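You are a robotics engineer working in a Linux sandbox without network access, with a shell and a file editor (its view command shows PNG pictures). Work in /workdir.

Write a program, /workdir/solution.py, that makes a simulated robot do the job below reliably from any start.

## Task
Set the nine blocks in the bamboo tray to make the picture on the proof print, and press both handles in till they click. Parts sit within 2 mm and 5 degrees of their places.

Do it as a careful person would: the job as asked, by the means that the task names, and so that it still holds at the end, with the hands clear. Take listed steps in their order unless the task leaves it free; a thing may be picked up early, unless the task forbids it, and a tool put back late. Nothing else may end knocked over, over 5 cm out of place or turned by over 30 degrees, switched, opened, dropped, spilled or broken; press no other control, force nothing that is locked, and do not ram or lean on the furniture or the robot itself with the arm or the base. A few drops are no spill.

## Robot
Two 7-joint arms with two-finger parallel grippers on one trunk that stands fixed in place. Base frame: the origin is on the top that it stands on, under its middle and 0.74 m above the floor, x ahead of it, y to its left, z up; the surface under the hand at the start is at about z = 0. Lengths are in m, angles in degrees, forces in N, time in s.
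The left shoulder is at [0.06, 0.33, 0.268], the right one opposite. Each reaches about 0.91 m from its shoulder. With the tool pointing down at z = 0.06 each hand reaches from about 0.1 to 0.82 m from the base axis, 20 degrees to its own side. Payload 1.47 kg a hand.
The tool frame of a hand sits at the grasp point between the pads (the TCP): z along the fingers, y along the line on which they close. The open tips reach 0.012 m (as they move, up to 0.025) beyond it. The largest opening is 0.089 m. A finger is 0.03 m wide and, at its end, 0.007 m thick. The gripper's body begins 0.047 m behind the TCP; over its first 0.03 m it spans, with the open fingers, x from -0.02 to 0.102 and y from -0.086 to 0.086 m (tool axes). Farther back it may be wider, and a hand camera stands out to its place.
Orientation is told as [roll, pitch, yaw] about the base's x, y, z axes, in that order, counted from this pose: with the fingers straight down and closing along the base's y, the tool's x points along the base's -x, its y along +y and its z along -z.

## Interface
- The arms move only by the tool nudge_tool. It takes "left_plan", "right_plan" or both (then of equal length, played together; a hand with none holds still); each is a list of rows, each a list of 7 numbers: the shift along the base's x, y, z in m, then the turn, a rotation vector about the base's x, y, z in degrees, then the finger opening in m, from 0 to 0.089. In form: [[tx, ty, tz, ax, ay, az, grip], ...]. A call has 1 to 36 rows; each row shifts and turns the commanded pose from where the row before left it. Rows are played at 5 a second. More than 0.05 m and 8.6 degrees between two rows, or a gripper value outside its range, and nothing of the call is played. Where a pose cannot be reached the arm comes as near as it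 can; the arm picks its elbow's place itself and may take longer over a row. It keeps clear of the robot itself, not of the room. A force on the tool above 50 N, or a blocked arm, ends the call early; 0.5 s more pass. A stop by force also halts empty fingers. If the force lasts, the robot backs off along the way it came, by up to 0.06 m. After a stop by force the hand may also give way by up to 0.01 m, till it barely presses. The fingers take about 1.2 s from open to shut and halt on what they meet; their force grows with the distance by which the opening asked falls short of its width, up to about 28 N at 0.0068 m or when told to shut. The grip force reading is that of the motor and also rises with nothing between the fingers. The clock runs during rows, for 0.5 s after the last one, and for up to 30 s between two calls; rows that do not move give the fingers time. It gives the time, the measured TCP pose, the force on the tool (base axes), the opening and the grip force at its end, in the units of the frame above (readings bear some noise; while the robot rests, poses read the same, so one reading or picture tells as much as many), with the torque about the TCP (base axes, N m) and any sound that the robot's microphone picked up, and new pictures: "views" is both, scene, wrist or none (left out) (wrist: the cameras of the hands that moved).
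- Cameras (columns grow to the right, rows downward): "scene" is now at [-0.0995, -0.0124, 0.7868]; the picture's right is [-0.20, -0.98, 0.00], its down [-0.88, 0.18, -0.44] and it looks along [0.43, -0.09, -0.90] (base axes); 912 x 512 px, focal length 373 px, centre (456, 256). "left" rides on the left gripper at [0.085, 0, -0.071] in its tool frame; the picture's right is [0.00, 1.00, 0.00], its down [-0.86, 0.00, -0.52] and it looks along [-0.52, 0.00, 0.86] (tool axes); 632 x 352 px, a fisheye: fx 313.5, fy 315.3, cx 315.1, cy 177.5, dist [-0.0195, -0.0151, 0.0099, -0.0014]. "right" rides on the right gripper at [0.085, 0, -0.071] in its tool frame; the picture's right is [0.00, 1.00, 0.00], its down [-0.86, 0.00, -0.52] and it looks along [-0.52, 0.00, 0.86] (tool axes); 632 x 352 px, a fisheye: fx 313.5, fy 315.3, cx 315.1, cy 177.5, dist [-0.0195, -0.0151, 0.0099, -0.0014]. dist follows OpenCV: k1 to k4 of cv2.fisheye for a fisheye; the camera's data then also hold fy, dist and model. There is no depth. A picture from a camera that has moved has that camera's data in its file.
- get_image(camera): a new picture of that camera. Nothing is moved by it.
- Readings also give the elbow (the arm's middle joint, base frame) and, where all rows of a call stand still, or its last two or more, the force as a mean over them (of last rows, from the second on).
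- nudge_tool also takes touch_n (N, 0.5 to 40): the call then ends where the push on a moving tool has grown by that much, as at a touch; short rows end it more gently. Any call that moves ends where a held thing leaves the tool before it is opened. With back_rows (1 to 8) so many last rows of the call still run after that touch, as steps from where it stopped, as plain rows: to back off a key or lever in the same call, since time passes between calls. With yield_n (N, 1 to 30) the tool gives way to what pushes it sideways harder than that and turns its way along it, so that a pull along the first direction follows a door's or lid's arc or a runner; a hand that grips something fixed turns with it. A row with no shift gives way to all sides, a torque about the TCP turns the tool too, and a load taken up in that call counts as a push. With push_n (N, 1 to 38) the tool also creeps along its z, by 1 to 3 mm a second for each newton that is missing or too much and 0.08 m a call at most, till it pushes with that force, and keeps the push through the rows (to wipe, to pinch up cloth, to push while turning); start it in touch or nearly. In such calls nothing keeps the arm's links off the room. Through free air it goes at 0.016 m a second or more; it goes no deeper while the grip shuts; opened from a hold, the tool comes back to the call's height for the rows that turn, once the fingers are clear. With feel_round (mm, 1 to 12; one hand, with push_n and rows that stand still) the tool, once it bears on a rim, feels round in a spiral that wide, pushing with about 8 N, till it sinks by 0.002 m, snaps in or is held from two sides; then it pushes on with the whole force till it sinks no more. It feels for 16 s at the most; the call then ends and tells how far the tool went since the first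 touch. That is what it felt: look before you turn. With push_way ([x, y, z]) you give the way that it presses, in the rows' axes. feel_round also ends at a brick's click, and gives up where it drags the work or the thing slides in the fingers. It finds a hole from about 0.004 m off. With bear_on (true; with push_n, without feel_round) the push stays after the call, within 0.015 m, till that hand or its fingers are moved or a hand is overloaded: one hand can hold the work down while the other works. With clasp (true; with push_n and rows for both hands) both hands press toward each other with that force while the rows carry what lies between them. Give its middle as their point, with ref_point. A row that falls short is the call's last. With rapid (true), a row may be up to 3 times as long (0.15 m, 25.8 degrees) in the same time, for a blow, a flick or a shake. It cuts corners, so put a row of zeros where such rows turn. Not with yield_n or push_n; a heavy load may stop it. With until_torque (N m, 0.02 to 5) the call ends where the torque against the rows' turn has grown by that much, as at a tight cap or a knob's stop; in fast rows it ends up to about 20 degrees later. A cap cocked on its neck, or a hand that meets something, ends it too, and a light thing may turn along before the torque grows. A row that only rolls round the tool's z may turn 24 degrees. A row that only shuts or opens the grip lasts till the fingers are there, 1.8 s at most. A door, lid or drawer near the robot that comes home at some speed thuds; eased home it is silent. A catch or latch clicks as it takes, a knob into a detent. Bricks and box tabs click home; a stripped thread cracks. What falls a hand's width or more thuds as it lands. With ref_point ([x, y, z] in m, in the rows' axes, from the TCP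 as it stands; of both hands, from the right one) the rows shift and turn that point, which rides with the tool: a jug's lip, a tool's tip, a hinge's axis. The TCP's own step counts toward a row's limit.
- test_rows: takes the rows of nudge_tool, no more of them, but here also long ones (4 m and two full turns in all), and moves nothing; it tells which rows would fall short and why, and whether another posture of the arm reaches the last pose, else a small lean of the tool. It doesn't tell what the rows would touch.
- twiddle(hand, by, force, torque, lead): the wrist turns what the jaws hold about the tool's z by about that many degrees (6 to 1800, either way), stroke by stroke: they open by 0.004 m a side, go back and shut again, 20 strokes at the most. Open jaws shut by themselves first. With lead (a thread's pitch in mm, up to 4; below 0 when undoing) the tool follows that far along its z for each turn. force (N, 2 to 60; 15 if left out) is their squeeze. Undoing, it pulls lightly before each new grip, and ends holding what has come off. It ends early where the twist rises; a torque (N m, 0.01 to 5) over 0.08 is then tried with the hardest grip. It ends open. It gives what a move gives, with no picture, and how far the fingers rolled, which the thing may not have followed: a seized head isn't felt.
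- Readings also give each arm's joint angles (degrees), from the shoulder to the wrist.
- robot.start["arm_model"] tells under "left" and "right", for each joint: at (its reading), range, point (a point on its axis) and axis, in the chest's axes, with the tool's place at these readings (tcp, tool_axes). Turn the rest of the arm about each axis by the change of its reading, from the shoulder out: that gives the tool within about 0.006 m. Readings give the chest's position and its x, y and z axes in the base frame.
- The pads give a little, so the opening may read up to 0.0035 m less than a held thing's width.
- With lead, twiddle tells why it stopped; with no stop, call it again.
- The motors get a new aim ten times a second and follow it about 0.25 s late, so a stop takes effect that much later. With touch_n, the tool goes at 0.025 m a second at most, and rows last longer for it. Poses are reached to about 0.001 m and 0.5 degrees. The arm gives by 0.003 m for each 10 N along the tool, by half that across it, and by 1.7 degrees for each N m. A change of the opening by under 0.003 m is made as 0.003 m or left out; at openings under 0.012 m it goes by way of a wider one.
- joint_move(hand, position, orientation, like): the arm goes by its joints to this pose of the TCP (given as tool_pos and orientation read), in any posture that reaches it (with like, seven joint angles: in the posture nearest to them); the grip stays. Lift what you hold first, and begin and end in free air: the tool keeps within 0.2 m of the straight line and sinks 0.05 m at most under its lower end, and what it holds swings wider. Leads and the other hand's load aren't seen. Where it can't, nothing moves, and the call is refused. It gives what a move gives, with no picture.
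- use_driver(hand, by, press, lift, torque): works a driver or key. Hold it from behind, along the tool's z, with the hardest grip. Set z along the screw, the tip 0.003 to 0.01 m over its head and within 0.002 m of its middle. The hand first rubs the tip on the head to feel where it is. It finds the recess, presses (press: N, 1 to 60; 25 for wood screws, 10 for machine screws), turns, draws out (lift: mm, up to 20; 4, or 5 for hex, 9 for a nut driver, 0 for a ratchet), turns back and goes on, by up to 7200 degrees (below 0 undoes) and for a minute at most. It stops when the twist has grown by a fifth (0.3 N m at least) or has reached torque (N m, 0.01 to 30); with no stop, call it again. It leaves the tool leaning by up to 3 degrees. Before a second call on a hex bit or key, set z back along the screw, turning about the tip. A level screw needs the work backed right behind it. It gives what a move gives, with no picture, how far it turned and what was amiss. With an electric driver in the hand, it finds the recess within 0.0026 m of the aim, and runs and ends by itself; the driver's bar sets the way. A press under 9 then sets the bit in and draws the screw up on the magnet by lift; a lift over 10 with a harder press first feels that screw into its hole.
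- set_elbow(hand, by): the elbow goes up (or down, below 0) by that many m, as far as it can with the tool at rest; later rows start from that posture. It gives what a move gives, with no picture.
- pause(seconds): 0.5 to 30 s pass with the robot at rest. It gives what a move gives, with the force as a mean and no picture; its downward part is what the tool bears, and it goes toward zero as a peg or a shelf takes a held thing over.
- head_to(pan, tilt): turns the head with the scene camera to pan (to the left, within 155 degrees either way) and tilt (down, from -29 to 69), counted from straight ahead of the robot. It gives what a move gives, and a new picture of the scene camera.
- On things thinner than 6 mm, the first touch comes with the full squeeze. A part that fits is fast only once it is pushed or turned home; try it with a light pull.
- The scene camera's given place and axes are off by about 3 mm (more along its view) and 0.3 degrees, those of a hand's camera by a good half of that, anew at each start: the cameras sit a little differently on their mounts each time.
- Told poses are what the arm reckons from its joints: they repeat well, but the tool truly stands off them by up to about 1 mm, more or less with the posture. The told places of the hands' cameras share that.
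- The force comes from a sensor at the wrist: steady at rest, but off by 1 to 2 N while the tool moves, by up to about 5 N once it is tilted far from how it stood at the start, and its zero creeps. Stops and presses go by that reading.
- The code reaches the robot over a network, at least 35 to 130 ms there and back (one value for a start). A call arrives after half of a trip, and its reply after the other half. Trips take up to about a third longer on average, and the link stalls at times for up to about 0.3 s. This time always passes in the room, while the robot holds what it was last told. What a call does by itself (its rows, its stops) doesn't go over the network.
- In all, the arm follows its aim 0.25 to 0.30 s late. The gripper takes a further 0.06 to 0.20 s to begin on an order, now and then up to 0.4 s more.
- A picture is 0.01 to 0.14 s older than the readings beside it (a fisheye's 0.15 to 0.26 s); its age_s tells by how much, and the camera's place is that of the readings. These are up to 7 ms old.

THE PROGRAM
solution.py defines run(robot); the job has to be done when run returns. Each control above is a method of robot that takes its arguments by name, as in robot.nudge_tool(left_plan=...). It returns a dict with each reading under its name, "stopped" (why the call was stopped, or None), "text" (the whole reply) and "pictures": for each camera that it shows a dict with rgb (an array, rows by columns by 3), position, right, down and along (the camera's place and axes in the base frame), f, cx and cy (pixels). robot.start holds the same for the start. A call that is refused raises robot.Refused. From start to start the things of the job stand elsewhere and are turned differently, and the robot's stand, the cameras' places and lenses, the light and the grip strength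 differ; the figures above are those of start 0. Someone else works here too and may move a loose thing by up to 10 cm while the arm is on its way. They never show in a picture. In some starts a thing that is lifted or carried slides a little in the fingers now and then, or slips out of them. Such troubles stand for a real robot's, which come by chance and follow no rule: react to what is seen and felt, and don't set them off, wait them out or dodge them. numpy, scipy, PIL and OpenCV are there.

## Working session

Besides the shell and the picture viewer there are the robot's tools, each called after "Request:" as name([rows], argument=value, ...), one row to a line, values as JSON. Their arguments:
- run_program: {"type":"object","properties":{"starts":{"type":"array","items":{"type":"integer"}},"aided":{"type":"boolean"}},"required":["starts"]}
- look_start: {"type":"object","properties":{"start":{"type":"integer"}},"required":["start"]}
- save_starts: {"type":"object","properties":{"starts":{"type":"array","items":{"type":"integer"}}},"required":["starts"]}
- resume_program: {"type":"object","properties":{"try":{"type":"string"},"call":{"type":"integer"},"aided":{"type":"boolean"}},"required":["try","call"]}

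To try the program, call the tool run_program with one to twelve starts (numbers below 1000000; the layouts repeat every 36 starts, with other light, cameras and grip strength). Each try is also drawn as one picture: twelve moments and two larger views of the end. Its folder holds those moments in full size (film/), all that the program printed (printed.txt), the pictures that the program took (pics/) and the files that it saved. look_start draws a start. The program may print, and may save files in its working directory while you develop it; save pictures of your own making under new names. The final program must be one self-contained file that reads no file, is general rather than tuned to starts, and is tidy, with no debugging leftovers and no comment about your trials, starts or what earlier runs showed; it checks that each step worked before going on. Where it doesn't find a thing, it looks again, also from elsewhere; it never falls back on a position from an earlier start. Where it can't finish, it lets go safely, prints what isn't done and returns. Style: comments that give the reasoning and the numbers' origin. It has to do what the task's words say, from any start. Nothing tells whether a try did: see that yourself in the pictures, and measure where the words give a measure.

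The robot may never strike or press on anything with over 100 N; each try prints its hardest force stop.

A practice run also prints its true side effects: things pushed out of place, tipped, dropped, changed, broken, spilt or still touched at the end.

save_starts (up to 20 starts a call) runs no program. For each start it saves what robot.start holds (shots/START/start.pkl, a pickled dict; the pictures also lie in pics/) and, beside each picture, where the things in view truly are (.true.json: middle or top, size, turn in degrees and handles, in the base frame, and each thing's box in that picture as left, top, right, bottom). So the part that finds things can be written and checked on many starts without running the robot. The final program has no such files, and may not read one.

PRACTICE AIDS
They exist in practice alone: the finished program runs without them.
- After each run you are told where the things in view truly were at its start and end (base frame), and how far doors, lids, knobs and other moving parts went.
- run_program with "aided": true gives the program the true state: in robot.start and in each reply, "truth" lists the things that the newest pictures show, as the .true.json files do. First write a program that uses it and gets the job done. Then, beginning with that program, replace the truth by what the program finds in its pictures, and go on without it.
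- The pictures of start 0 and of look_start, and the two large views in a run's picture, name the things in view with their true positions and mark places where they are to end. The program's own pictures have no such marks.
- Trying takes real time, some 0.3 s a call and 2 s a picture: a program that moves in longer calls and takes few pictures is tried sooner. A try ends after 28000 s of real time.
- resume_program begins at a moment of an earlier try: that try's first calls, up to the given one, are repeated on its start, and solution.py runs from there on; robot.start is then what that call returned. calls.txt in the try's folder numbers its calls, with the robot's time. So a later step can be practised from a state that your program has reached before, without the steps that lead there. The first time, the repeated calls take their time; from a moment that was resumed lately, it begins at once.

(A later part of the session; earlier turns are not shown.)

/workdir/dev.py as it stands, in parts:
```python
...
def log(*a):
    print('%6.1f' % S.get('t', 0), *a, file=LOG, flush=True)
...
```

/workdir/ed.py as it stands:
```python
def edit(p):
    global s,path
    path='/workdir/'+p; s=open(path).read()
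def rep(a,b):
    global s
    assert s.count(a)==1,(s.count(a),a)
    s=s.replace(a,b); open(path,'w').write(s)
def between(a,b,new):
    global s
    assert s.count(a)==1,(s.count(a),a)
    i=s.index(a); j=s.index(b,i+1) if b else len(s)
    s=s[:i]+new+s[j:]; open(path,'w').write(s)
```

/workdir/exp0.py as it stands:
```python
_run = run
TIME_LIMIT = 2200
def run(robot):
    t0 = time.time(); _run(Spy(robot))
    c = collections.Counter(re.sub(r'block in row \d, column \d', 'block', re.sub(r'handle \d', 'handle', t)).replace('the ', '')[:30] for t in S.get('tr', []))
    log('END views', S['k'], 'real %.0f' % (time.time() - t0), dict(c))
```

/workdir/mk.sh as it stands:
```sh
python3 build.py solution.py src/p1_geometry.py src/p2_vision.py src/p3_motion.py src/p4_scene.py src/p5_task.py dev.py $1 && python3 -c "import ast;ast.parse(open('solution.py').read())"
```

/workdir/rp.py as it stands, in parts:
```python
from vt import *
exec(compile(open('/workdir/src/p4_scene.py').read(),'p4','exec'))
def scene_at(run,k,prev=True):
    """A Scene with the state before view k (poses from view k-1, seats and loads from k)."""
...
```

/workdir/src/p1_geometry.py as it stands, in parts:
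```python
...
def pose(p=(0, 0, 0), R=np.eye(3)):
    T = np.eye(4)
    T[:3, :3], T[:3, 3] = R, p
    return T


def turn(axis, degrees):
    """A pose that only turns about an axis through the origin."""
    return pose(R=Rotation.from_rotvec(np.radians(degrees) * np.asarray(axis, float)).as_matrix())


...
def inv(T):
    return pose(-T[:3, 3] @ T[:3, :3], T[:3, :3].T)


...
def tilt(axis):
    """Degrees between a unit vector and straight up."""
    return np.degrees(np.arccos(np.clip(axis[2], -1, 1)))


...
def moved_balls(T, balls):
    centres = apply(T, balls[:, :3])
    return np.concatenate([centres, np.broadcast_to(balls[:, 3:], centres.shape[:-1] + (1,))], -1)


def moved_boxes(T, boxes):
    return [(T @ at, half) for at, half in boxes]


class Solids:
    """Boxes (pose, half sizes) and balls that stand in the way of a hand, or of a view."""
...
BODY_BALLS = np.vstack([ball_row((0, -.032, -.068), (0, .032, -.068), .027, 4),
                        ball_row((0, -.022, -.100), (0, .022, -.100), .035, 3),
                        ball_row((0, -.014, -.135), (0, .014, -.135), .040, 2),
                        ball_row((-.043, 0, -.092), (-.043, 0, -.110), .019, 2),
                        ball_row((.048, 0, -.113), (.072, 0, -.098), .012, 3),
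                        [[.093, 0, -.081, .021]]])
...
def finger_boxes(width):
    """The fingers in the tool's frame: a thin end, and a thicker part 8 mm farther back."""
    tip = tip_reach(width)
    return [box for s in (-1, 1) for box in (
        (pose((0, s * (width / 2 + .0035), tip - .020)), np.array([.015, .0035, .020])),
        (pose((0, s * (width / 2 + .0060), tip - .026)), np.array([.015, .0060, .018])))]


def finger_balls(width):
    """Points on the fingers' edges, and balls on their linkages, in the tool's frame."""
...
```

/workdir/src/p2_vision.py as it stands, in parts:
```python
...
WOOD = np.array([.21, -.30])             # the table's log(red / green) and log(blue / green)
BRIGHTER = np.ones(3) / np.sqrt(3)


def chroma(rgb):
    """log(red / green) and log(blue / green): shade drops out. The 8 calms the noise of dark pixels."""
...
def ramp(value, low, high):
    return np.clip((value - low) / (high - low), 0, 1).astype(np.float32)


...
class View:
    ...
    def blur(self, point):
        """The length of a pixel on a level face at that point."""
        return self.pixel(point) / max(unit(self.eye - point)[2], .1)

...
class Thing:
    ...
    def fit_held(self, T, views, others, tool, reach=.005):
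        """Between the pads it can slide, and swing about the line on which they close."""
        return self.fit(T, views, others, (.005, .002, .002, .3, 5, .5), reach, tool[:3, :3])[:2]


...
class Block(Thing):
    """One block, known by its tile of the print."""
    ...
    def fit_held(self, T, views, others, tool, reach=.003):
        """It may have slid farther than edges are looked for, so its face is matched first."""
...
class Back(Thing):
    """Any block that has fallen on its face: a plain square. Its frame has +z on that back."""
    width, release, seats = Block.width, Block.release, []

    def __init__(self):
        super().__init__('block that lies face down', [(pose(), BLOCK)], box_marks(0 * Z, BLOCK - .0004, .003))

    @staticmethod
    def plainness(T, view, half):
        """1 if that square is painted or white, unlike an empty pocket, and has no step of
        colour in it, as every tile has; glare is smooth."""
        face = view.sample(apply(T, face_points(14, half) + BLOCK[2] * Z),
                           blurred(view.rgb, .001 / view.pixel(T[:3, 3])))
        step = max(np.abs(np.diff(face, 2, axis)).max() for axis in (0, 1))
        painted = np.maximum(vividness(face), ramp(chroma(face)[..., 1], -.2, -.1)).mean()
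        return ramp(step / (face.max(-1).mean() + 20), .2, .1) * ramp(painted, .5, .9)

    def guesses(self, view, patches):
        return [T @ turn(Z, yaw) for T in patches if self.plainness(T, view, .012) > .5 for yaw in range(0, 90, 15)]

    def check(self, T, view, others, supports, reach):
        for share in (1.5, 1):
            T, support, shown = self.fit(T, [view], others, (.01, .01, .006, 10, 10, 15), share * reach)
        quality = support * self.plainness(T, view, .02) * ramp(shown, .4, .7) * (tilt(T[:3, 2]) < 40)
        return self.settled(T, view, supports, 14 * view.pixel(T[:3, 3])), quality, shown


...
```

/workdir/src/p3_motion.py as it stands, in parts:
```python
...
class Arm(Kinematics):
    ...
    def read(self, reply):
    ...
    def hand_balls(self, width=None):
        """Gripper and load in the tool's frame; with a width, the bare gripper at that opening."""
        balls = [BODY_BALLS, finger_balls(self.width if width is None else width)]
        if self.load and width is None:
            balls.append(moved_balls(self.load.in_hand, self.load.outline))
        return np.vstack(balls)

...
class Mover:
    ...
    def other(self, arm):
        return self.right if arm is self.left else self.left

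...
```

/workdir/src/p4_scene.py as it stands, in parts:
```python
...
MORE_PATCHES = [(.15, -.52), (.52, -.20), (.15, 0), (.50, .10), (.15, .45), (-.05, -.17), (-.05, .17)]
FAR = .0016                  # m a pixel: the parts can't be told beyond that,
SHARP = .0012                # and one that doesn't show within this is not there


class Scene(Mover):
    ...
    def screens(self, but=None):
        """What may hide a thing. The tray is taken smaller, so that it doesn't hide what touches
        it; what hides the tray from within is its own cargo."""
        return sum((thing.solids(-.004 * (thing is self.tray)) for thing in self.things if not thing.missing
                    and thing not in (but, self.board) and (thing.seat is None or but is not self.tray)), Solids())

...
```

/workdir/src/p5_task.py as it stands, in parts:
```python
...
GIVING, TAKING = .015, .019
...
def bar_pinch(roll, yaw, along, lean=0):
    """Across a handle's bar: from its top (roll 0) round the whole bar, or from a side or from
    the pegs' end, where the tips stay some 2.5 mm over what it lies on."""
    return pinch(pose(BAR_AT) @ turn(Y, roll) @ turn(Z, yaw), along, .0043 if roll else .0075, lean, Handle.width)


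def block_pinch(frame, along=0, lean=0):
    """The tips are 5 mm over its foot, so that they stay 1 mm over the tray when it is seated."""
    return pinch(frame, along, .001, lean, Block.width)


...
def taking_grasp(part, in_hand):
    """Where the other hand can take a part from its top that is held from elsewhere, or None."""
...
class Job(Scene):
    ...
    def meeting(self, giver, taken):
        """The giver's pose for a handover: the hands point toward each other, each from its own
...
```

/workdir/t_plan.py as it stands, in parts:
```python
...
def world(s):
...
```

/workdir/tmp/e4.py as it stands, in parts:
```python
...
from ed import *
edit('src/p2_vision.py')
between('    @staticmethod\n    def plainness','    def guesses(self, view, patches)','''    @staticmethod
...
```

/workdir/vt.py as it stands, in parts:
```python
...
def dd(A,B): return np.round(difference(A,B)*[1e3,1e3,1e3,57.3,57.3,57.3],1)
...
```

```bash
cd /workdir && export OMP_NUM_THREADS=1 && python3 - <<'E'
from ed import *
edit('src/p2_vision.py')
rep("""    width, release, seats = Block.width, Block.release, []
""","""    width, release, seats, sure = Block.width, Block.release, [], .77
""")
rep("""        quality = support * self.plainness(T, view, .02) * ramp(shown, .4, .7) * (tilt(T[:3, 2]) < 40)
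""","""        clear = tilt(T[:3, 2]) < 40 and view.blur(T[:3, 3]) < FAR
        quality = support * self.plainness(T, view, .02) * ramp(shown, .4, .7) * clear
""")
rep("""BRIGHTER = np.ones(3) / np.sqrt(3)
""","""BRIGHTER = np.ones(3) / np.sqrt(3)
FAR = .0016                  # m a pixel: the parts can't be told beyond that,
SHARP = .0012                # and one that doesn't show within this is not there
""")
edit('src/p4_scene.py')
rep("""FAR = .0016                  # m a pixel: the parts can't be told beyond that,
SHARP = .0012                # and one that doesn't show within this is not there
""","")
E
cat t_plan.py; grep -n "in hand change" runs/017_start13/log.txt | head -20
```

```text
from vt import *
for p in('p4_scene','p5_task'): exec(compile(open(f'/workdir/src/{p}.py').read(),p,'exec'))
import multiprocessing as mp
class R:
    Refused=Exception
def world(s):
    d,A=arms(s); r=R(); r.start=d; Job.take_in=lambda *a:None; J=Job(r); th,H=truth(s)
    J.print.pose=true_print(th); t=th['picture work board']; B=flat(*t['centre'][:2],0,t['yaw']); J.board.pose=B@pose((.29,0,HOLDER_TOP))
    t=th['bamboo tray']; J.accept(J.tray,flat(*t['centre'][:2],TRAY_TOP,t['yaw']),View(d['pictures']['left']))
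    J.walls=Solids([(B@pose((1.14,0,0)),np.array([.5,2,2])),(B@pose((0,.925,0)),np.array([2,.5,2]))])
    for t in(J.print,J.board): t.missing=False
    sup=J.supports()
    for i,c in enumerate(COL):
        if c+' picture block' not in th: continue
        b=Block(i//3,i%3,np.ones((48,48,3))); t=th[c+' picture block']; T=flat(*t['centre'],t['yaw'])
        if t['tilt']>1:
            c_=[varied(T,np.r_[0,0,0,np.radians(t['tilt'])*np.array([np.cos(a),np.sin(a),0])]) for a in np.radians(range(0,360,5))]
            S0=TABLE+J.board.solids()+J.tray.solids()
            T=max(c_,key=lambda T:S0.gap(moved_balls(T,b.outline)))
        b.pose=T; b.missing=False; b.c=c; J.tiles[i//3,i%3]=b
    for h,t in zip(J.handles,H):
        h.pose=flat(*t['centre'],t['yaw'])@turn(Y,t['tilt']); h.missing=False
    return J
def one(s):
    J=world(s); out=[]; t0=time.time(); todo=list(J.blocks)
    while todo:
        P=[J.plan(b) for b in todo]; k=np.argmin([p.cost for p in P]); b=todo.pop(k); p=P[k]
        if p.cost>650: out.append('%s%s t%.0f cost %.0f %s g%.0f'%(b.c,b.pose[:3,3].round(2),tilt(b.pose[:3,2]),p.cost,p.arm and p.arm.side,p.grasp.cost if p.arm else -1))
        b.pose=J.tray.pose@b.seats[0]
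    return s,round(time.time()-t0),out
if __name__=='__main__':
    with mp.Pool(2) as p:
        for r in p.imap(one,range(36)): print(*r,flush=True)
17: 101.6   in hand change [-0.4 -0.   1.5  0.  -0.   0.1] err -0.2 1.7 -0.5 yaw -0.3 tilt 0 tray (0.3154 0.1014 0.0261 y-90.0 t0.0)
20: 110.4   in hand change [ 0.1  0.1 -0.6  0.   0.1  0. ] err 0.7 1.7 0.0 yaw 0.2 tilt 0 tray (0.3155 0.1007 0.0262 y-89.9 t0.2)
24: 116.8   in hand change [ 1.4 -0.3 -1.   0.   0.2  0. ] err -0.1 2.6 -0.1 yaw -0.1 tilt 0 tray (0.3155 0.1009 0.0261 y-89.9 t0.2)
28: 123.0   in hand change [ 0.8 -0.2 -0.7  0.  -0.5  0. ] err -0.3 2.0 -0.4 yaw 0.3 tilt 0 tray (0.3153 0.1009 0.0262 y-89.9 t0.2)
32: 129.3   in hand change [ 0.9  0.2 -1.2  0.   0.2 -0. ] err 0.5 2.3 0.2 yaw -0.1 tilt 0 tray (0.3156 0.1010 0.0262 y-89.9 t0.2)
44: 166.8   in hand change [ 4.6 -0.8  1.7  0.   5.6 -0. ] err -2.3 -0.2 1.6 yaw -0.1 tilt 3 tray (0.3143 0.1012 0.0265 y-90.1 t0.2)
47: 174.5   in hand change [-1.5  0.7  2.3 -0.  -3.3  0.2] err -0.7 0.9 -0.5 yaw 0.3 tilt 3 tray (0.3143 0.1018 0.0266 y-89.9 t0.2)
51: 180.8   in hand change [-0.7  0.   1.   0.  -0.2  0.1] err -1.1 0.3 -0.9 yaw -0.1 tilt 1 tray (0.3142 0.1015 0.0266 y-89.9 t0.2)
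55: 187.4   in hand change [ 0.3  0.1 -0.5  0.  -0.4  0. ] err -0.7 0.2 -0.1 yaw -0.1 tilt 1 tray (0.3143 0.1019 0.0266 y-89.9 t0.3)
59: 194.0   in hand change [ 0.7  0.1 -1.1  0.  -0.4 -0. ] err -0.7 0.4 -0.4 yaw -0.2 tilt 1 tray (0.3143 0.1016 0.0267 y-89.9 t0.2)
68: 228.6   in hand change [ 0.3 -0.7 -1.9  0.   1.1  0. ] err -2.7 -0.9 2.4 yaw 0.4 tilt 1 tray (0.3139 0.1014 0.0267 y-90.0 t0.2)
71: 236.4   in hand change [-1.8  0.8  2.8 -0.  -1.2  0.1] err -1.2 0.1 -0.5 yaw 0.1 tilt 1 tray (0.3143 0.1016 0.0267 y-90.0 t0.3)
75: 242.6   in hand change [-1.1  0.1  0.7 -0.  -0.9  0.1] err -1.1 0.7 -0.1 yaw -0.1 tilt 1 tray (0.3144 0.1020 0.0269 y-89.9 t0.2)
79: 248.8   in hand change [ 0.1 -0.3  0.1 -0.  -0.1  0.1] err -1.5 0.4 0.0 yaw -0.1 tilt 1 tray (0.3145 0.1014 0.0267 y-90.0 t0.2)
89: 281.9   in hand change [-0.2  0.2  1.  -0.   0.5 -0. ] err 0.5 2.7 -0.6 yaw -0.2 tilt 1 tray (0.3142 0.1024 0.0264 y-90.0 t0.3)
92: 290.7   in hand change [-1.2  0.1  1.3  0.  -0.8 -0.2] err 0.4 1.0 -2.0 yaw 0.2 tilt 1 tray (0.3152 0.1025 0.0264 y-89.8 t0.3)
96: 296.6   in hand change [-1.7  0.   1.8  0.   0.1 -0.1] err 0.6 1.9 -1.6 yaw 0.3 tilt 2 tray (0.3152 0.1027 0.0267 y-89.7 t0.3)
100: 302.6   in hand change [-1.8  0.1  2.1  0.  -0.2 -0.1] err 0.4 1.4 -1.3 yaw -0.1 tilt 1 tray (0.3152 0.1027 0.0266 y-89.8 t0.3)
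104: 308.5   in hand change [-1.9 -0.1  1.7 -0.  -0.1  0.1] err -0.2 1.0 -1.3 yaw -0.0 tilt 1 tray (0.3152 0.1026 0.0266 y-89.8 t0.3)
113: 345.6   in hand change [-1.1  0.1  1.   0.1  0.1 -0.2] err -0.1 2.2 -0.2 yaw 0.4 tilt 1 tray (0.3141 0.1027 0.0267 y-90.2 t0.2)
```

```bash
cd /workdir && export OMP_NUM_THREADS=1 && cat > tmp/t12.py <<'E'
import sys; sys.path.insert(0,'/workdir')
from t_plan import *
for s in (0,9,13):
    J=world(s)
    for arm in J.arms:
        for part,grasps in ((J.handles[0],[bar_pinch(90,90,GIVING),bar_pinch(-90,-90,GIVING),bar_pinch(90,-90,GIVING),bar_pinch(180,90,GIVING)]),(J.back,[block_pinch(pose()),block_pinch(turn(Z,90),.008,12),block_pinch(turn(Z,180),0,-24)])):
            for g in grasps:
                arm.load=part; part.in_hand=inv(g); part.pose=arm.tool@part.in_hand; arm.width=part.width
                taken=taking_grasp(part,part.in_hand); t0=time.time()
                if taken is None: print(s,arm.side,part.name,'no taking'); continue
                try:
                    T=J.meeting(arm,taken); H=T@part.in_hand; U=H@taken
                    o=J.other(arm)
                    gap=Solids(moved_boxes(T,finger_boxes(part.width)),moved_balls(T,np.vstack([BODY_BALLS,finger_balls(part.width)[finger_balls(part.width)[:,3]>0]]))).gap(moved_balls(U,o.hand_balls(part.width+.016)))
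                    print(s,arm.side,part.name[:8],'%.1fs'%(time.time()-t0),'H',H[:3,3],'giver z',T[:3,2],'taker z',U[:3,2],'gap %.4f'%gap)
                except Trouble as e: print(s,arm.side,part.name,e)
                arm.load=None; part.in_hand=None; part.pose=None; arm.width=.089
E
python3 tmp/t12.py
```

```text
0 left handle 1 0.7s H [0.26  0.1   0.112] giver z [-0.299 -0.641 -0.707] taker z [ 0.299  0.641 -0.707] gap 0.0040
0 left handle 1 0.8s H [0.26  0.1   0.112] giver z [-0.299 -0.641 -0.707] taker z [ 0.299  0.641 -0.707] gap 0.0040
0 left handle 1 0.7s H [ 0.26  -0.1    0.112] giver z [ 0.299 -0.641 -0.707] taker z [-0.299  0.641 -0.707] gap 0.0040
0 left handle 1 3.3s H [ 0.32  -0.1    0.178] giver z [-0. -1. -0.] taker z [ 0.  1. -0.] gap 0.0040
0 left block th 2.6s H [ 0.32  -0.1    0.177] giver z [-0. -1.  0.] taker z [0. 1. 0.] gap 0.0181
0 left block th 1.9s H [0.38  0.1   0.174] giver z [ 0.074 -0.995 -0.074] taker z [ 0.074  0.995 -0.074] gap 0.0142
0 left block th 1.3s H [0.32  0.1   0.158] giver z [-0.413 -0.887 -0.208] taker z [ 0.413  0.887 -0.208] gap 0.0181
0 right handle 1 0.8s H [ 0.32  -0.1    0.112] giver z [-0.299  0.641 -0.707] taker z [ 0.299 -0.641 -0.707] gap 0.0040
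0 right handle 1 0.8s H [ 0.32  -0.1    0.112] giver z [-0.299  0.641 -0.707] taker z [ 0.299 -0.641 -0.707] gap 0.0040
0 right handle 1 0.9s H [ 0.26  -0.1    0.112] giver z [-0.299  0.641 -0.707] taker z [ 0.299 -0.641 -0.707] gap 0.0040
0 right handle 1 3.5s H [0.32  0.1   0.178] giver z [-0.  1.  0.] taker z [-0. -1.  0.] gap 0.0040
0 right block th 2.1s H [0.32  0.1   0.156] giver z [0. 1. 0.] taker z [ 0. -1.  0.] gap 0.0181
0 right block th 2.0s H [ 0.32  -0.1    0.174] giver z [ 0.074  0.995 -0.074] taker z [ 0.074 -0.995 -0.074] gap 0.0142
0 right block th 1.2s H [ 0.38  -0.1    0.158] giver z [-0.413  0.887 -0.208] taker z [ 0.413 -0.887 -0.208] gap 0.0181
9 left handle 1 0.8s H [0.26  0.1   0.112] giver z [-0.299 -0.641 -0.707] taker z [ 0.299  0.641 -0.707] gap 0.0040
9 left handle 1 0.8s H [0.26  0.1   0.112] giver z [-0.299 -0.641 -0.707] taker z [ 0.299  0.641 -0.707] gap 0.0040
9 left handle 1 0.2s H [ 0.26  -0.1    0.112] giver z [ 0.299 -0.641 -0.707] taker z [-0.299  0.641 -0.707] gap 0.0040
9 left handle 1 3.4s H [0.38  0.1   0.178] giver z [-0.423 -0.906 -0.   ] taker z [ 0.423  0.906 -0.   ] gap 0.0040
9 left block th 2.7s H [ 0.32  -0.1    0.156] giver z [-0. -1.  0.] taker z [0. 1. 0.] gap 0.0181
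9 left block th 2.0s H [0.38  0.1   0.174] giver z [-0.353 -0.933 -0.074] taker z [ 0.487  0.87  -0.074] gap 0.0142
9 left block th 1.3s H [0.32  0.1   0.158] giver z [-0.413 -0.887 -0.208] taker z [ 0.413  0.887 -0.208] gap 0.0181
9 right handle 1 0.9s H [ 0.32  -0.1    0.112] giver z [-0.299  0.641 -0.707] taker z [ 0.299 -0.641 -0.707] gap 0.0040
9 right handle 1 0.9s H [ 0.32  -0.1    0.112] giver z [-0.299  0.641 -0.707] taker z [ 0.299 -0.641 -0.707] gap 0.0040
9 right handle 1 0.5s H [ 0.32  -0.1    0.112] giver z [-0.299  0.641 -0.707] taker z [ 0.299 -0.641 -0.707] gap 0.0040
9 right handle 1 3.5s H [0.32  0.1   0.178] giver z [-0.  1.  0.] taker z [-0. -1.  0.] gap 0.0040
9 right block th 2.1s H [0.32  0.1   0.156] giver z [0. 1. 0.] taker z [ 0. -1.  0.] gap 0.0181
9 right block th 1.7s H [ 0.32  -0.1    0.174] giver z [-0.487  0.87  -0.074] taker z [ 0.353 -0.933 -0.074] gap 0.0142
9 right block th 1.4s H [ 0.32  -0.1    0.158] giver z [ 0.     0.978 -0.208] taker z [ 0.    -0.978 -0.208] gap 0.0181
13 left handle 1 0.8s H [0.26  0.1   0.112] giver z [-0.299 -0.641 -0.707] taker z [ 0.299  0.641 -0.707] gap 0.0040
13 left handle 1 0.9s H [0.26  0.1   0.112] giver z [-0.299 -0.641 -0.707] taker z [ 0.299  0.641 -0.707] gap 0.0040
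13 left handle 1 0.7s H [0.32  0.1   0.112] giver z [-0.299 -0.641 -0.707] taker z [ 0.299  0.641 -0.707] gap 0.0040
13 left handle 1 3.9s H [ 0.32  -0.1    0.178] giver z [-0. -1.  0.] taker z [0. 1. 0.] gap 0.0040
13 left block th 2.1s H [ 0.32  -0.1    0.156] giver z [-0. -1.  0.] taker z [0. 1. 0.] gap 0.0181
13 left block th 2.2s H [0.38  0.1   0.174] giver z [-0.487 -0.87  -0.074] taker z [ 0.353  0.933 -0.074] gap 0.0142
13 left block th 1.6s H [ 0.38  -0.1    0.142] giver z [ 0.147 -0.978 -0.147] taker z [ 0.147  0.978 -0.147] gap 0.0181
13 right handle 1 1.0s H [ 0.26  -0.1    0.112] giver z [-0.299  0.641 -0.707] taker z [ 0.299 -0.641 -0.707] gap 0.0040
13 right handle 1 0.7s H [ 0.26  -0.1    0.112] giver z [-0.299  0.641 -0.707] taker z [ 0.299 -0.641 -0.707] gap 0.0040
13 right handle 1 0.7s H [ 0.32  -0.1    0.112] giver z [-0.299  0.641 -0.707] taker z [ 0.299 -0.641 -0.707] gap 0.0040
13 right handle 1 3.6s H [ 0.38  -0.1    0.178] giver z [-0.423  0.906  0.   ] taker z [ 0.423 -0.906  0.   ] gap 0.0040
13 right block th 2.7s H [ 0.38  -0.1    0.156] giver z [-0.423  0.906  0.   ] taker z [ 0.423 -0.906  0.   ] gap 0.0181
13 right block th 1.7s H [0.32  0.1   0.174] giver z [-0.074  0.995 -0.074] taker z [-0.074 -0.995 -0.074] gap 0.0142
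13 right block th 1.3s H [0.38  0.    0.158] giver z [-0.413  0.887 -0.208] taker z [ 0.413 -0.887 -0.208] gap 0.0181
```

```bash
cd /workdir && export OMP_NUM_THREADS=1 && cat > tmp/t13.py <<'E'
import sys; sys.path.insert(0,'/workdir')
from rp import *
import re
run='017_start13'
L=open(f'runs/{run}/log.txt').read().split('\n'); ks=[]
for i,l in enumerate(L):
    if 'in hand change' in l or 'not seen in the fingers' in l:
        m=re.search(r'view (\d+)',L[i-1])
        if m: ks.append((int(m.group(1)),l[8:70]))
for k,l in ks[:60]:
    s,v,x,N=scene_at(run,k)
    b=[t for t in s.blocks if t.in_hand is not None]
    if not b: continue
    b=b[0]; t0=time.time()
    T,sup=b.fit_held(b.pose,[v],s.screens(b),x['tool'])
    print(k,dd(b.in_hand,inv(x['tool'])@T),'sup %.2f'%sup,'%.1fs'%(time.time()-t0),'|',l)
E
python3 tmp/t13.py
```

```text
13 [-0.4 -0.   1.5 -0.   0.   0.1] sup 0.89 0.1s |  in hand change [-0.4 -0.   1.5  0.  -0.   0.1] err -0.2 1.7 -
14 [ 0.2  0.  -0.7 -0.   0.2  0. ] sup 0.77 0.1s |  in hand change [ 0.1  0.1 -0.6  0.   0.1  0. ] err 0.7 1.7 0.
15 [ 1.5 -0.3 -1.1  0.   0.3  0. ] sup 0.78 0.1s |  in hand change [ 1.4 -0.3 -1.   0.   0.2  0. ] err -0.1 2.6 -
16 [ 0.7 -0.2 -0.7 -0.  -0.5  0. ] sup 0.89 0.1s |  in hand change [ 0.8 -0.2 -0.7  0.  -0.5  0. ] err -0.3 2.0 -
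17 [ 0.7  0.1 -1.  -0.   0.1 -0. ] sup 0.78 0.1s |  in hand change [ 0.9  0.2 -1.2  0.   0.2 -0. ] err 0.5 2.3 0.
21 [ 3.  -0.1  4.2 -0.   2.1  0.1] sup 0.78 0.1s |  in hand change [ 4.6 -0.8  1.7  0.   5.6 -0. ] err -2.3 -0.2 
22 [-1.6  0.7  2.4 -0.  -3.3  0.2] sup 0.88 0.1s |  in hand change [-1.5  0.7  2.3 -0.  -3.3  0.2] err -0.7 0.9 -
23 [-0.8  0.1  1.1 -0.  -0.2  0. ] sup 0.87 0.1s |  in hand change [-0.7  0.   1.   0.  -0.2  0.1] err -1.1 0.3 -
24 [ 0.2  0.2 -0.4 -0.  -0.4  0. ] sup 0.74 0.1s |  in hand change [ 0.3  0.1 -0.5  0.  -0.4  0. ] err -0.7 0.2 -
25 [ 0.5  0.1 -0.8 -0.  -0.5  0. ] sup 0.85 0.1s |  in hand change [ 0.7  0.1 -1.1  0.  -0.4 -0. ] err -0.7 0.4 -
28 [-1.9  0.1  0.3 -0.  -0.4  0.1] sup 0.58 0.1s |  in hand change [ 0.3 -0.7 -1.9  0.   1.1  0. ] err -2.7 -0.9 
29 [-1.8  0.8  2.9 -0.1 -1.3  0.2] sup 0.85 0.1s |  in hand change [-1.8  0.8  2.8 -0.  -1.2  0.1] err -1.2 0.1 -
30 [-1.1  0.1  0.7 -0.  -0.9  0.1] sup 0.83 0.1s |  in hand change [-1.1  0.1  0.7 -0.  -0.9  0.1] err -1.1 0.7 -
31 [-0.  -0.3  0.2 -0.  -0.2  0.1] sup 0.79 0.1s |  in hand change [ 0.1 -0.3  0.1 -0.  -0.1  0.1] err -1.5 0.4 0
35 [ 1.  -0.1 -0.3  0.   1.5 -0. ] sup 0.78 0.1s |  in hand change [-0.2  0.2  1.  -0.   0.5 -0. ] err 0.5 2.7 -0
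36 [-1.2 -0.5  1.2  0.  -0.8 -0.2] sup 0.83 0.1s |  in hand change [-1.2  0.1  1.3  0.  -0.8 -0.2] err 0.4 1.0 -2
37 [-1.7 -0.5  1.7  0.   0.1 -0.1] sup 0.82 0.1s |  in hand change [-1.7  0.   1.8  0.   0.1 -0.1] err 0.6 1.9 -1
38 [-1.7 -0.6  2.   0.  -0.2 -0.1] sup 0.82 0.1s |  in hand change [-1.8  0.1  2.1  0.  -0.2 -0.1] err 0.4 1.4 -1
39 [-1.9 -0.7  1.7 -0.  -0.1  0.1] sup 0.82 0.1s |  in hand change [-1.9 -0.1  1.7 -0.  -0.1  0.1] err -0.2 1.0 -
42 [-1.2  0.1  1.3  0.1 -0.  -0.4] sup 0.70 0.1s |  in hand change [-1.1  0.1  1.   0.1  0.1 -0.2] err -0.1 2.2 -
43 [ 3.  -0.9 -2.6  0.1  1.6 -0.3] sup 0.71 0.1s |  in hand change [ 3.  -0.9 -2.6  0.1  1.6 -0.3] err -0.1 5.1 1
47 [-0.8  0.2  4.1  0.1 -1.2 -0.3] sup 0.76 0.1s |  in hand change [ 1.8 -0.3  0.7  0.1  3.  -0.4] err -3.1 0.3 2
48 [-2.7  0.1  3.4  0.  -4.9 -0.1] sup 0.78 0.1s |  in hand change [-1.6  0.6  2.   0.  -4.3 -0.1] err -1.2 0.5 -
49 [-0.9  0.1  0.6  0.  -0.2 -0. ] sup 0.78 0.1s |  in hand change [-0.9  0.1  0.5  0.  -0.2 -0.1] err -0.9 1.0 -
50 [ 0.3 -0.2 -0.6 -0.  -1.4  0. ] sup 0.73 0.1s |  in hand change [ 0.1 -0.4 -0.4 -0.  -1.5  0. ] err -0.6 -0.1 
51 [-1.   0.   1.6  0.   0.5 -0. ] sup 0.71 0.1s |  in hand change [-0.2  0.2  0.2 -0.   0.4 -0. ] err 0.3 1.2 -0
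56 [-0.5 -0.4  1.5 -0.1  0.   0.2] sup 0.72 0.1s |  in hand change [-0.7 -0.3  1.7 -0.1 -0.1  0.2] err -0.1 1.5 -
60 [-3.1 -0.3  7.5  0.   0.3  0. ] sup 0.57 0.1s |  TROUBLE the block in row 1, column 3 is not seen in the finge
72 [-1.5 -0.1  1.6  0.  -0.4 -0.1] sup 0.71 0.1s |  in hand change [-1.5 -0.1  1.6  0.  -0.4 -0.1] err 0.0 1.0 -1
76 [-0.6  0.2  4.5  0.   0.7  0.1] sup 0.56 0.1s |  TROUBLE the block in row 1, column 3 is not seen in the finge
79 [-0.8  0.1  1.2  0.1 -0.8 -0.1] sup 0.79 0.1s |  in hand change [-1.1 -0.2  1.5  0.  -1.1 -0.1] err -0.9 0.7 -
80 [-0.7  0.   0.6  0.  -1.  -0.1] sup 0.79 0.1s |  in hand change [-0.8  0.   0.7 -0.  -1.  -0.1] err 0.6 0.8 -1
81 [-1.2  0.3  1.   0.   1.2 -0.1] sup 0.81 0.1s |  in hand change [-1.   0.3  0.8  0.   1.3 -0.1] err -1.3 0.8 -
82 [-0.3  0.1  0.9  0.  -0.  -0.1] sup 0.81 0.1s |  in hand change [-0.3  0.2  0.9  0.  -0.  -0.1] err -1.5 0.4 -
83 [-1.   0.1  1.   0.  -0.2 -0.1] sup 0.80 0.1s |  in hand change [-1.   0.1  1.   0.  -0.3 -0.1] err -0.9 0.4 -
86 [-1.6 -0.5  2.6 -0.  -0.8 -0. ] sup 0.82 0.1s |  in hand change [-0.7 -0.1  1.6  0.  -0.2 -0. ] err -0.5 0.9 -
87 [ 0.4 -0.1 -0.1 -0.1  0.1  0.1] sup 0.79 0.1s |  in hand change [ 1.1  0.2 -0.9 -0.   0.6  0.1] err -1.6 0.6 -
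88 [-2.3 -0.7  2.2 -0.  -1.1 -0.1] sup 0.86 0.1s |  in hand change [-1.7 -0.1  1.5  0.  -0.8 -0. ] err -0.3 0.5 -
89 [ 2.  -0.3 -2.  -0.   2.4 -0. ] sup 0.79 0.1s |  in hand change [ 2.2 -0.  -2.2  0.   2.6 -0. ] err -4.4 0.9 2
100 [ 0.1  0.2  5.9 -0.   4.3  0. ] sup 0.59 0.1s |  TROUBLE the block in row 1, column 3 is not seen in the finge
104 [ 0.6 -0.7  0.1 -0.   5.4  0.1] sup 0.70 0.1s |  in hand change [-1.1 -0.5  2.5 -0.1  1.7  0.2] err -0.7 2.9 -
110 [ 0.3 -0.2  0.7  0.1  1.  -0.1] sup 0.78 0.1s |  in hand change [ 0.3 -0.1  0.6  0.1  1.1 -0.1] err -0.3 3.0 -
111 [ 0.1  0.3 -0.3  0.  -1.2  0. ] sup 0.83 0.1s |  in hand change [ 0.2  0.3 -0.4  0.  -1.2  0. ] err 0.1 3.0 -0
112 [-0.7 -0.4  0.5 -0.  -0.6  0.1] sup 0.81 0.1s |  in hand change [-0.7 -0.4  0.5  0.  -0.6  0.1] err 0.3 2.6 -0
124 [-1.3  0.1  1.8 -0.  -0.1  0.2] sup 0.70 0.1s |  in hand change [-1.   0.2  1.5 -0.   0.   0.2] err -0.5 2.1 -
128 [-1.3  0.2  1.9 -0.  -0.6  0.2] sup 0.66 0.1s |  in hand change [-1.1  0.2  1.7 -0.  -0.5  0.2] err -0.4 0.8 -
129 [ 0.4 -0.   0.2 -0.  -0.3  0.2] sup 0.71 0.1s |  in hand change [ 0.6 -0.  -0.  -0.  -0.2  0.2] err -0.8 1.0 -
141 [-1.4  0.1  1.9 -0.1  0.6  0.2] sup 0.65 0.1s |  in hand change [-1.3  0.2  1.9 -0.1  0.6  0.2] err -0.5 1.7 -
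145 [-0.5  0.2  1.7 -0.  -0.1  0.2] sup 0.60 0.1s |  in hand change [-0.5  0.2  1.6  0.   0.1  0.1] err -1.0 0.9 -
146 [ 0.2 -0.3 -0.2 -0.   0.1  0.1] sup 0.60 0.2s |  in hand change [ 0.5 -0.2 -0.5 -0.   0.3  0.1] err -0.6 0.8 -
147 [-1.4  0.   1.2  0.  -0.9  0. ] sup 0.70 0.1s |  in hand change [-1.2  0.   1.1  0.  -0.8 -0. ] err -0.7 0.5 -
148 [-0.6  0.2  0.6  0.  -0.2  0. ] sup 0.66 0.1s |  in hand change [-0.4  0.2  0.3  0.   0.   0. ] err -1.0 1.2 -
149 [-0.8 -0.2  1.2  0.   0.1  0. ] sup 0.70 0.1s |  in hand change [-0.5 -0.2  0.9  0.   0.4 -0. ] err -1.5 0.4 -
152 [-0.3  0.6 -1.  -0.1 -3.   0.2] sup 0.51 0.1s |  in hand change [-0.5  0.4 -0.8 -0.1 -3.2  0.2] err -1.1 0.3 0
153 [-0.5 -0.2  1.4 -0.   1.6  0. ] sup 0.67 0.1s |  in hand change [-0.4 -0.2  1.3  0.   1.8  0. ] err -0.6 0.5 -
154 [-0.1  0.  -0.1 -0.  -0.5  0.1] sup 0.63 0.1s |  in hand change [-0.2 -0.  -0.1  0.  -0.5  0.1] err -1.1 0.6 -
168 [-0.6  0.3  0.2  0.   0.2 -0.2] sup 0.80 0.1s |  in hand change [-1.1 -0.5  0.8  0.   0.  -0.2] err 0.8 -0.7 -
172 [ 1.5 -0.6  2.3  0.   4.4  0. ] sup 0.71 0.1s |  in hand change [ 0.8 -0.   3.1  0.   3.8 -0.1] err -0.1 3.5 1
176 [ 0.2 -0.8  0.4  0.   0.1 -0. ] sup 0.74 0.1s |  in hand change [ 0.1 -0.1  0.5  0.   0.1 -0.1] err -0.2 2.3 -
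180 [ 1.1 -0.7  2.6  0.   1.5  0. ] sup 0.71 0.1s |  in hand change [ 0.6 -0.2  3.2 -0.   1.1 -0.1] err -0.1 3.8 1
```

```bash
cd /workdir && sh mk.sh exp0.py
```

```text
(no output)
```

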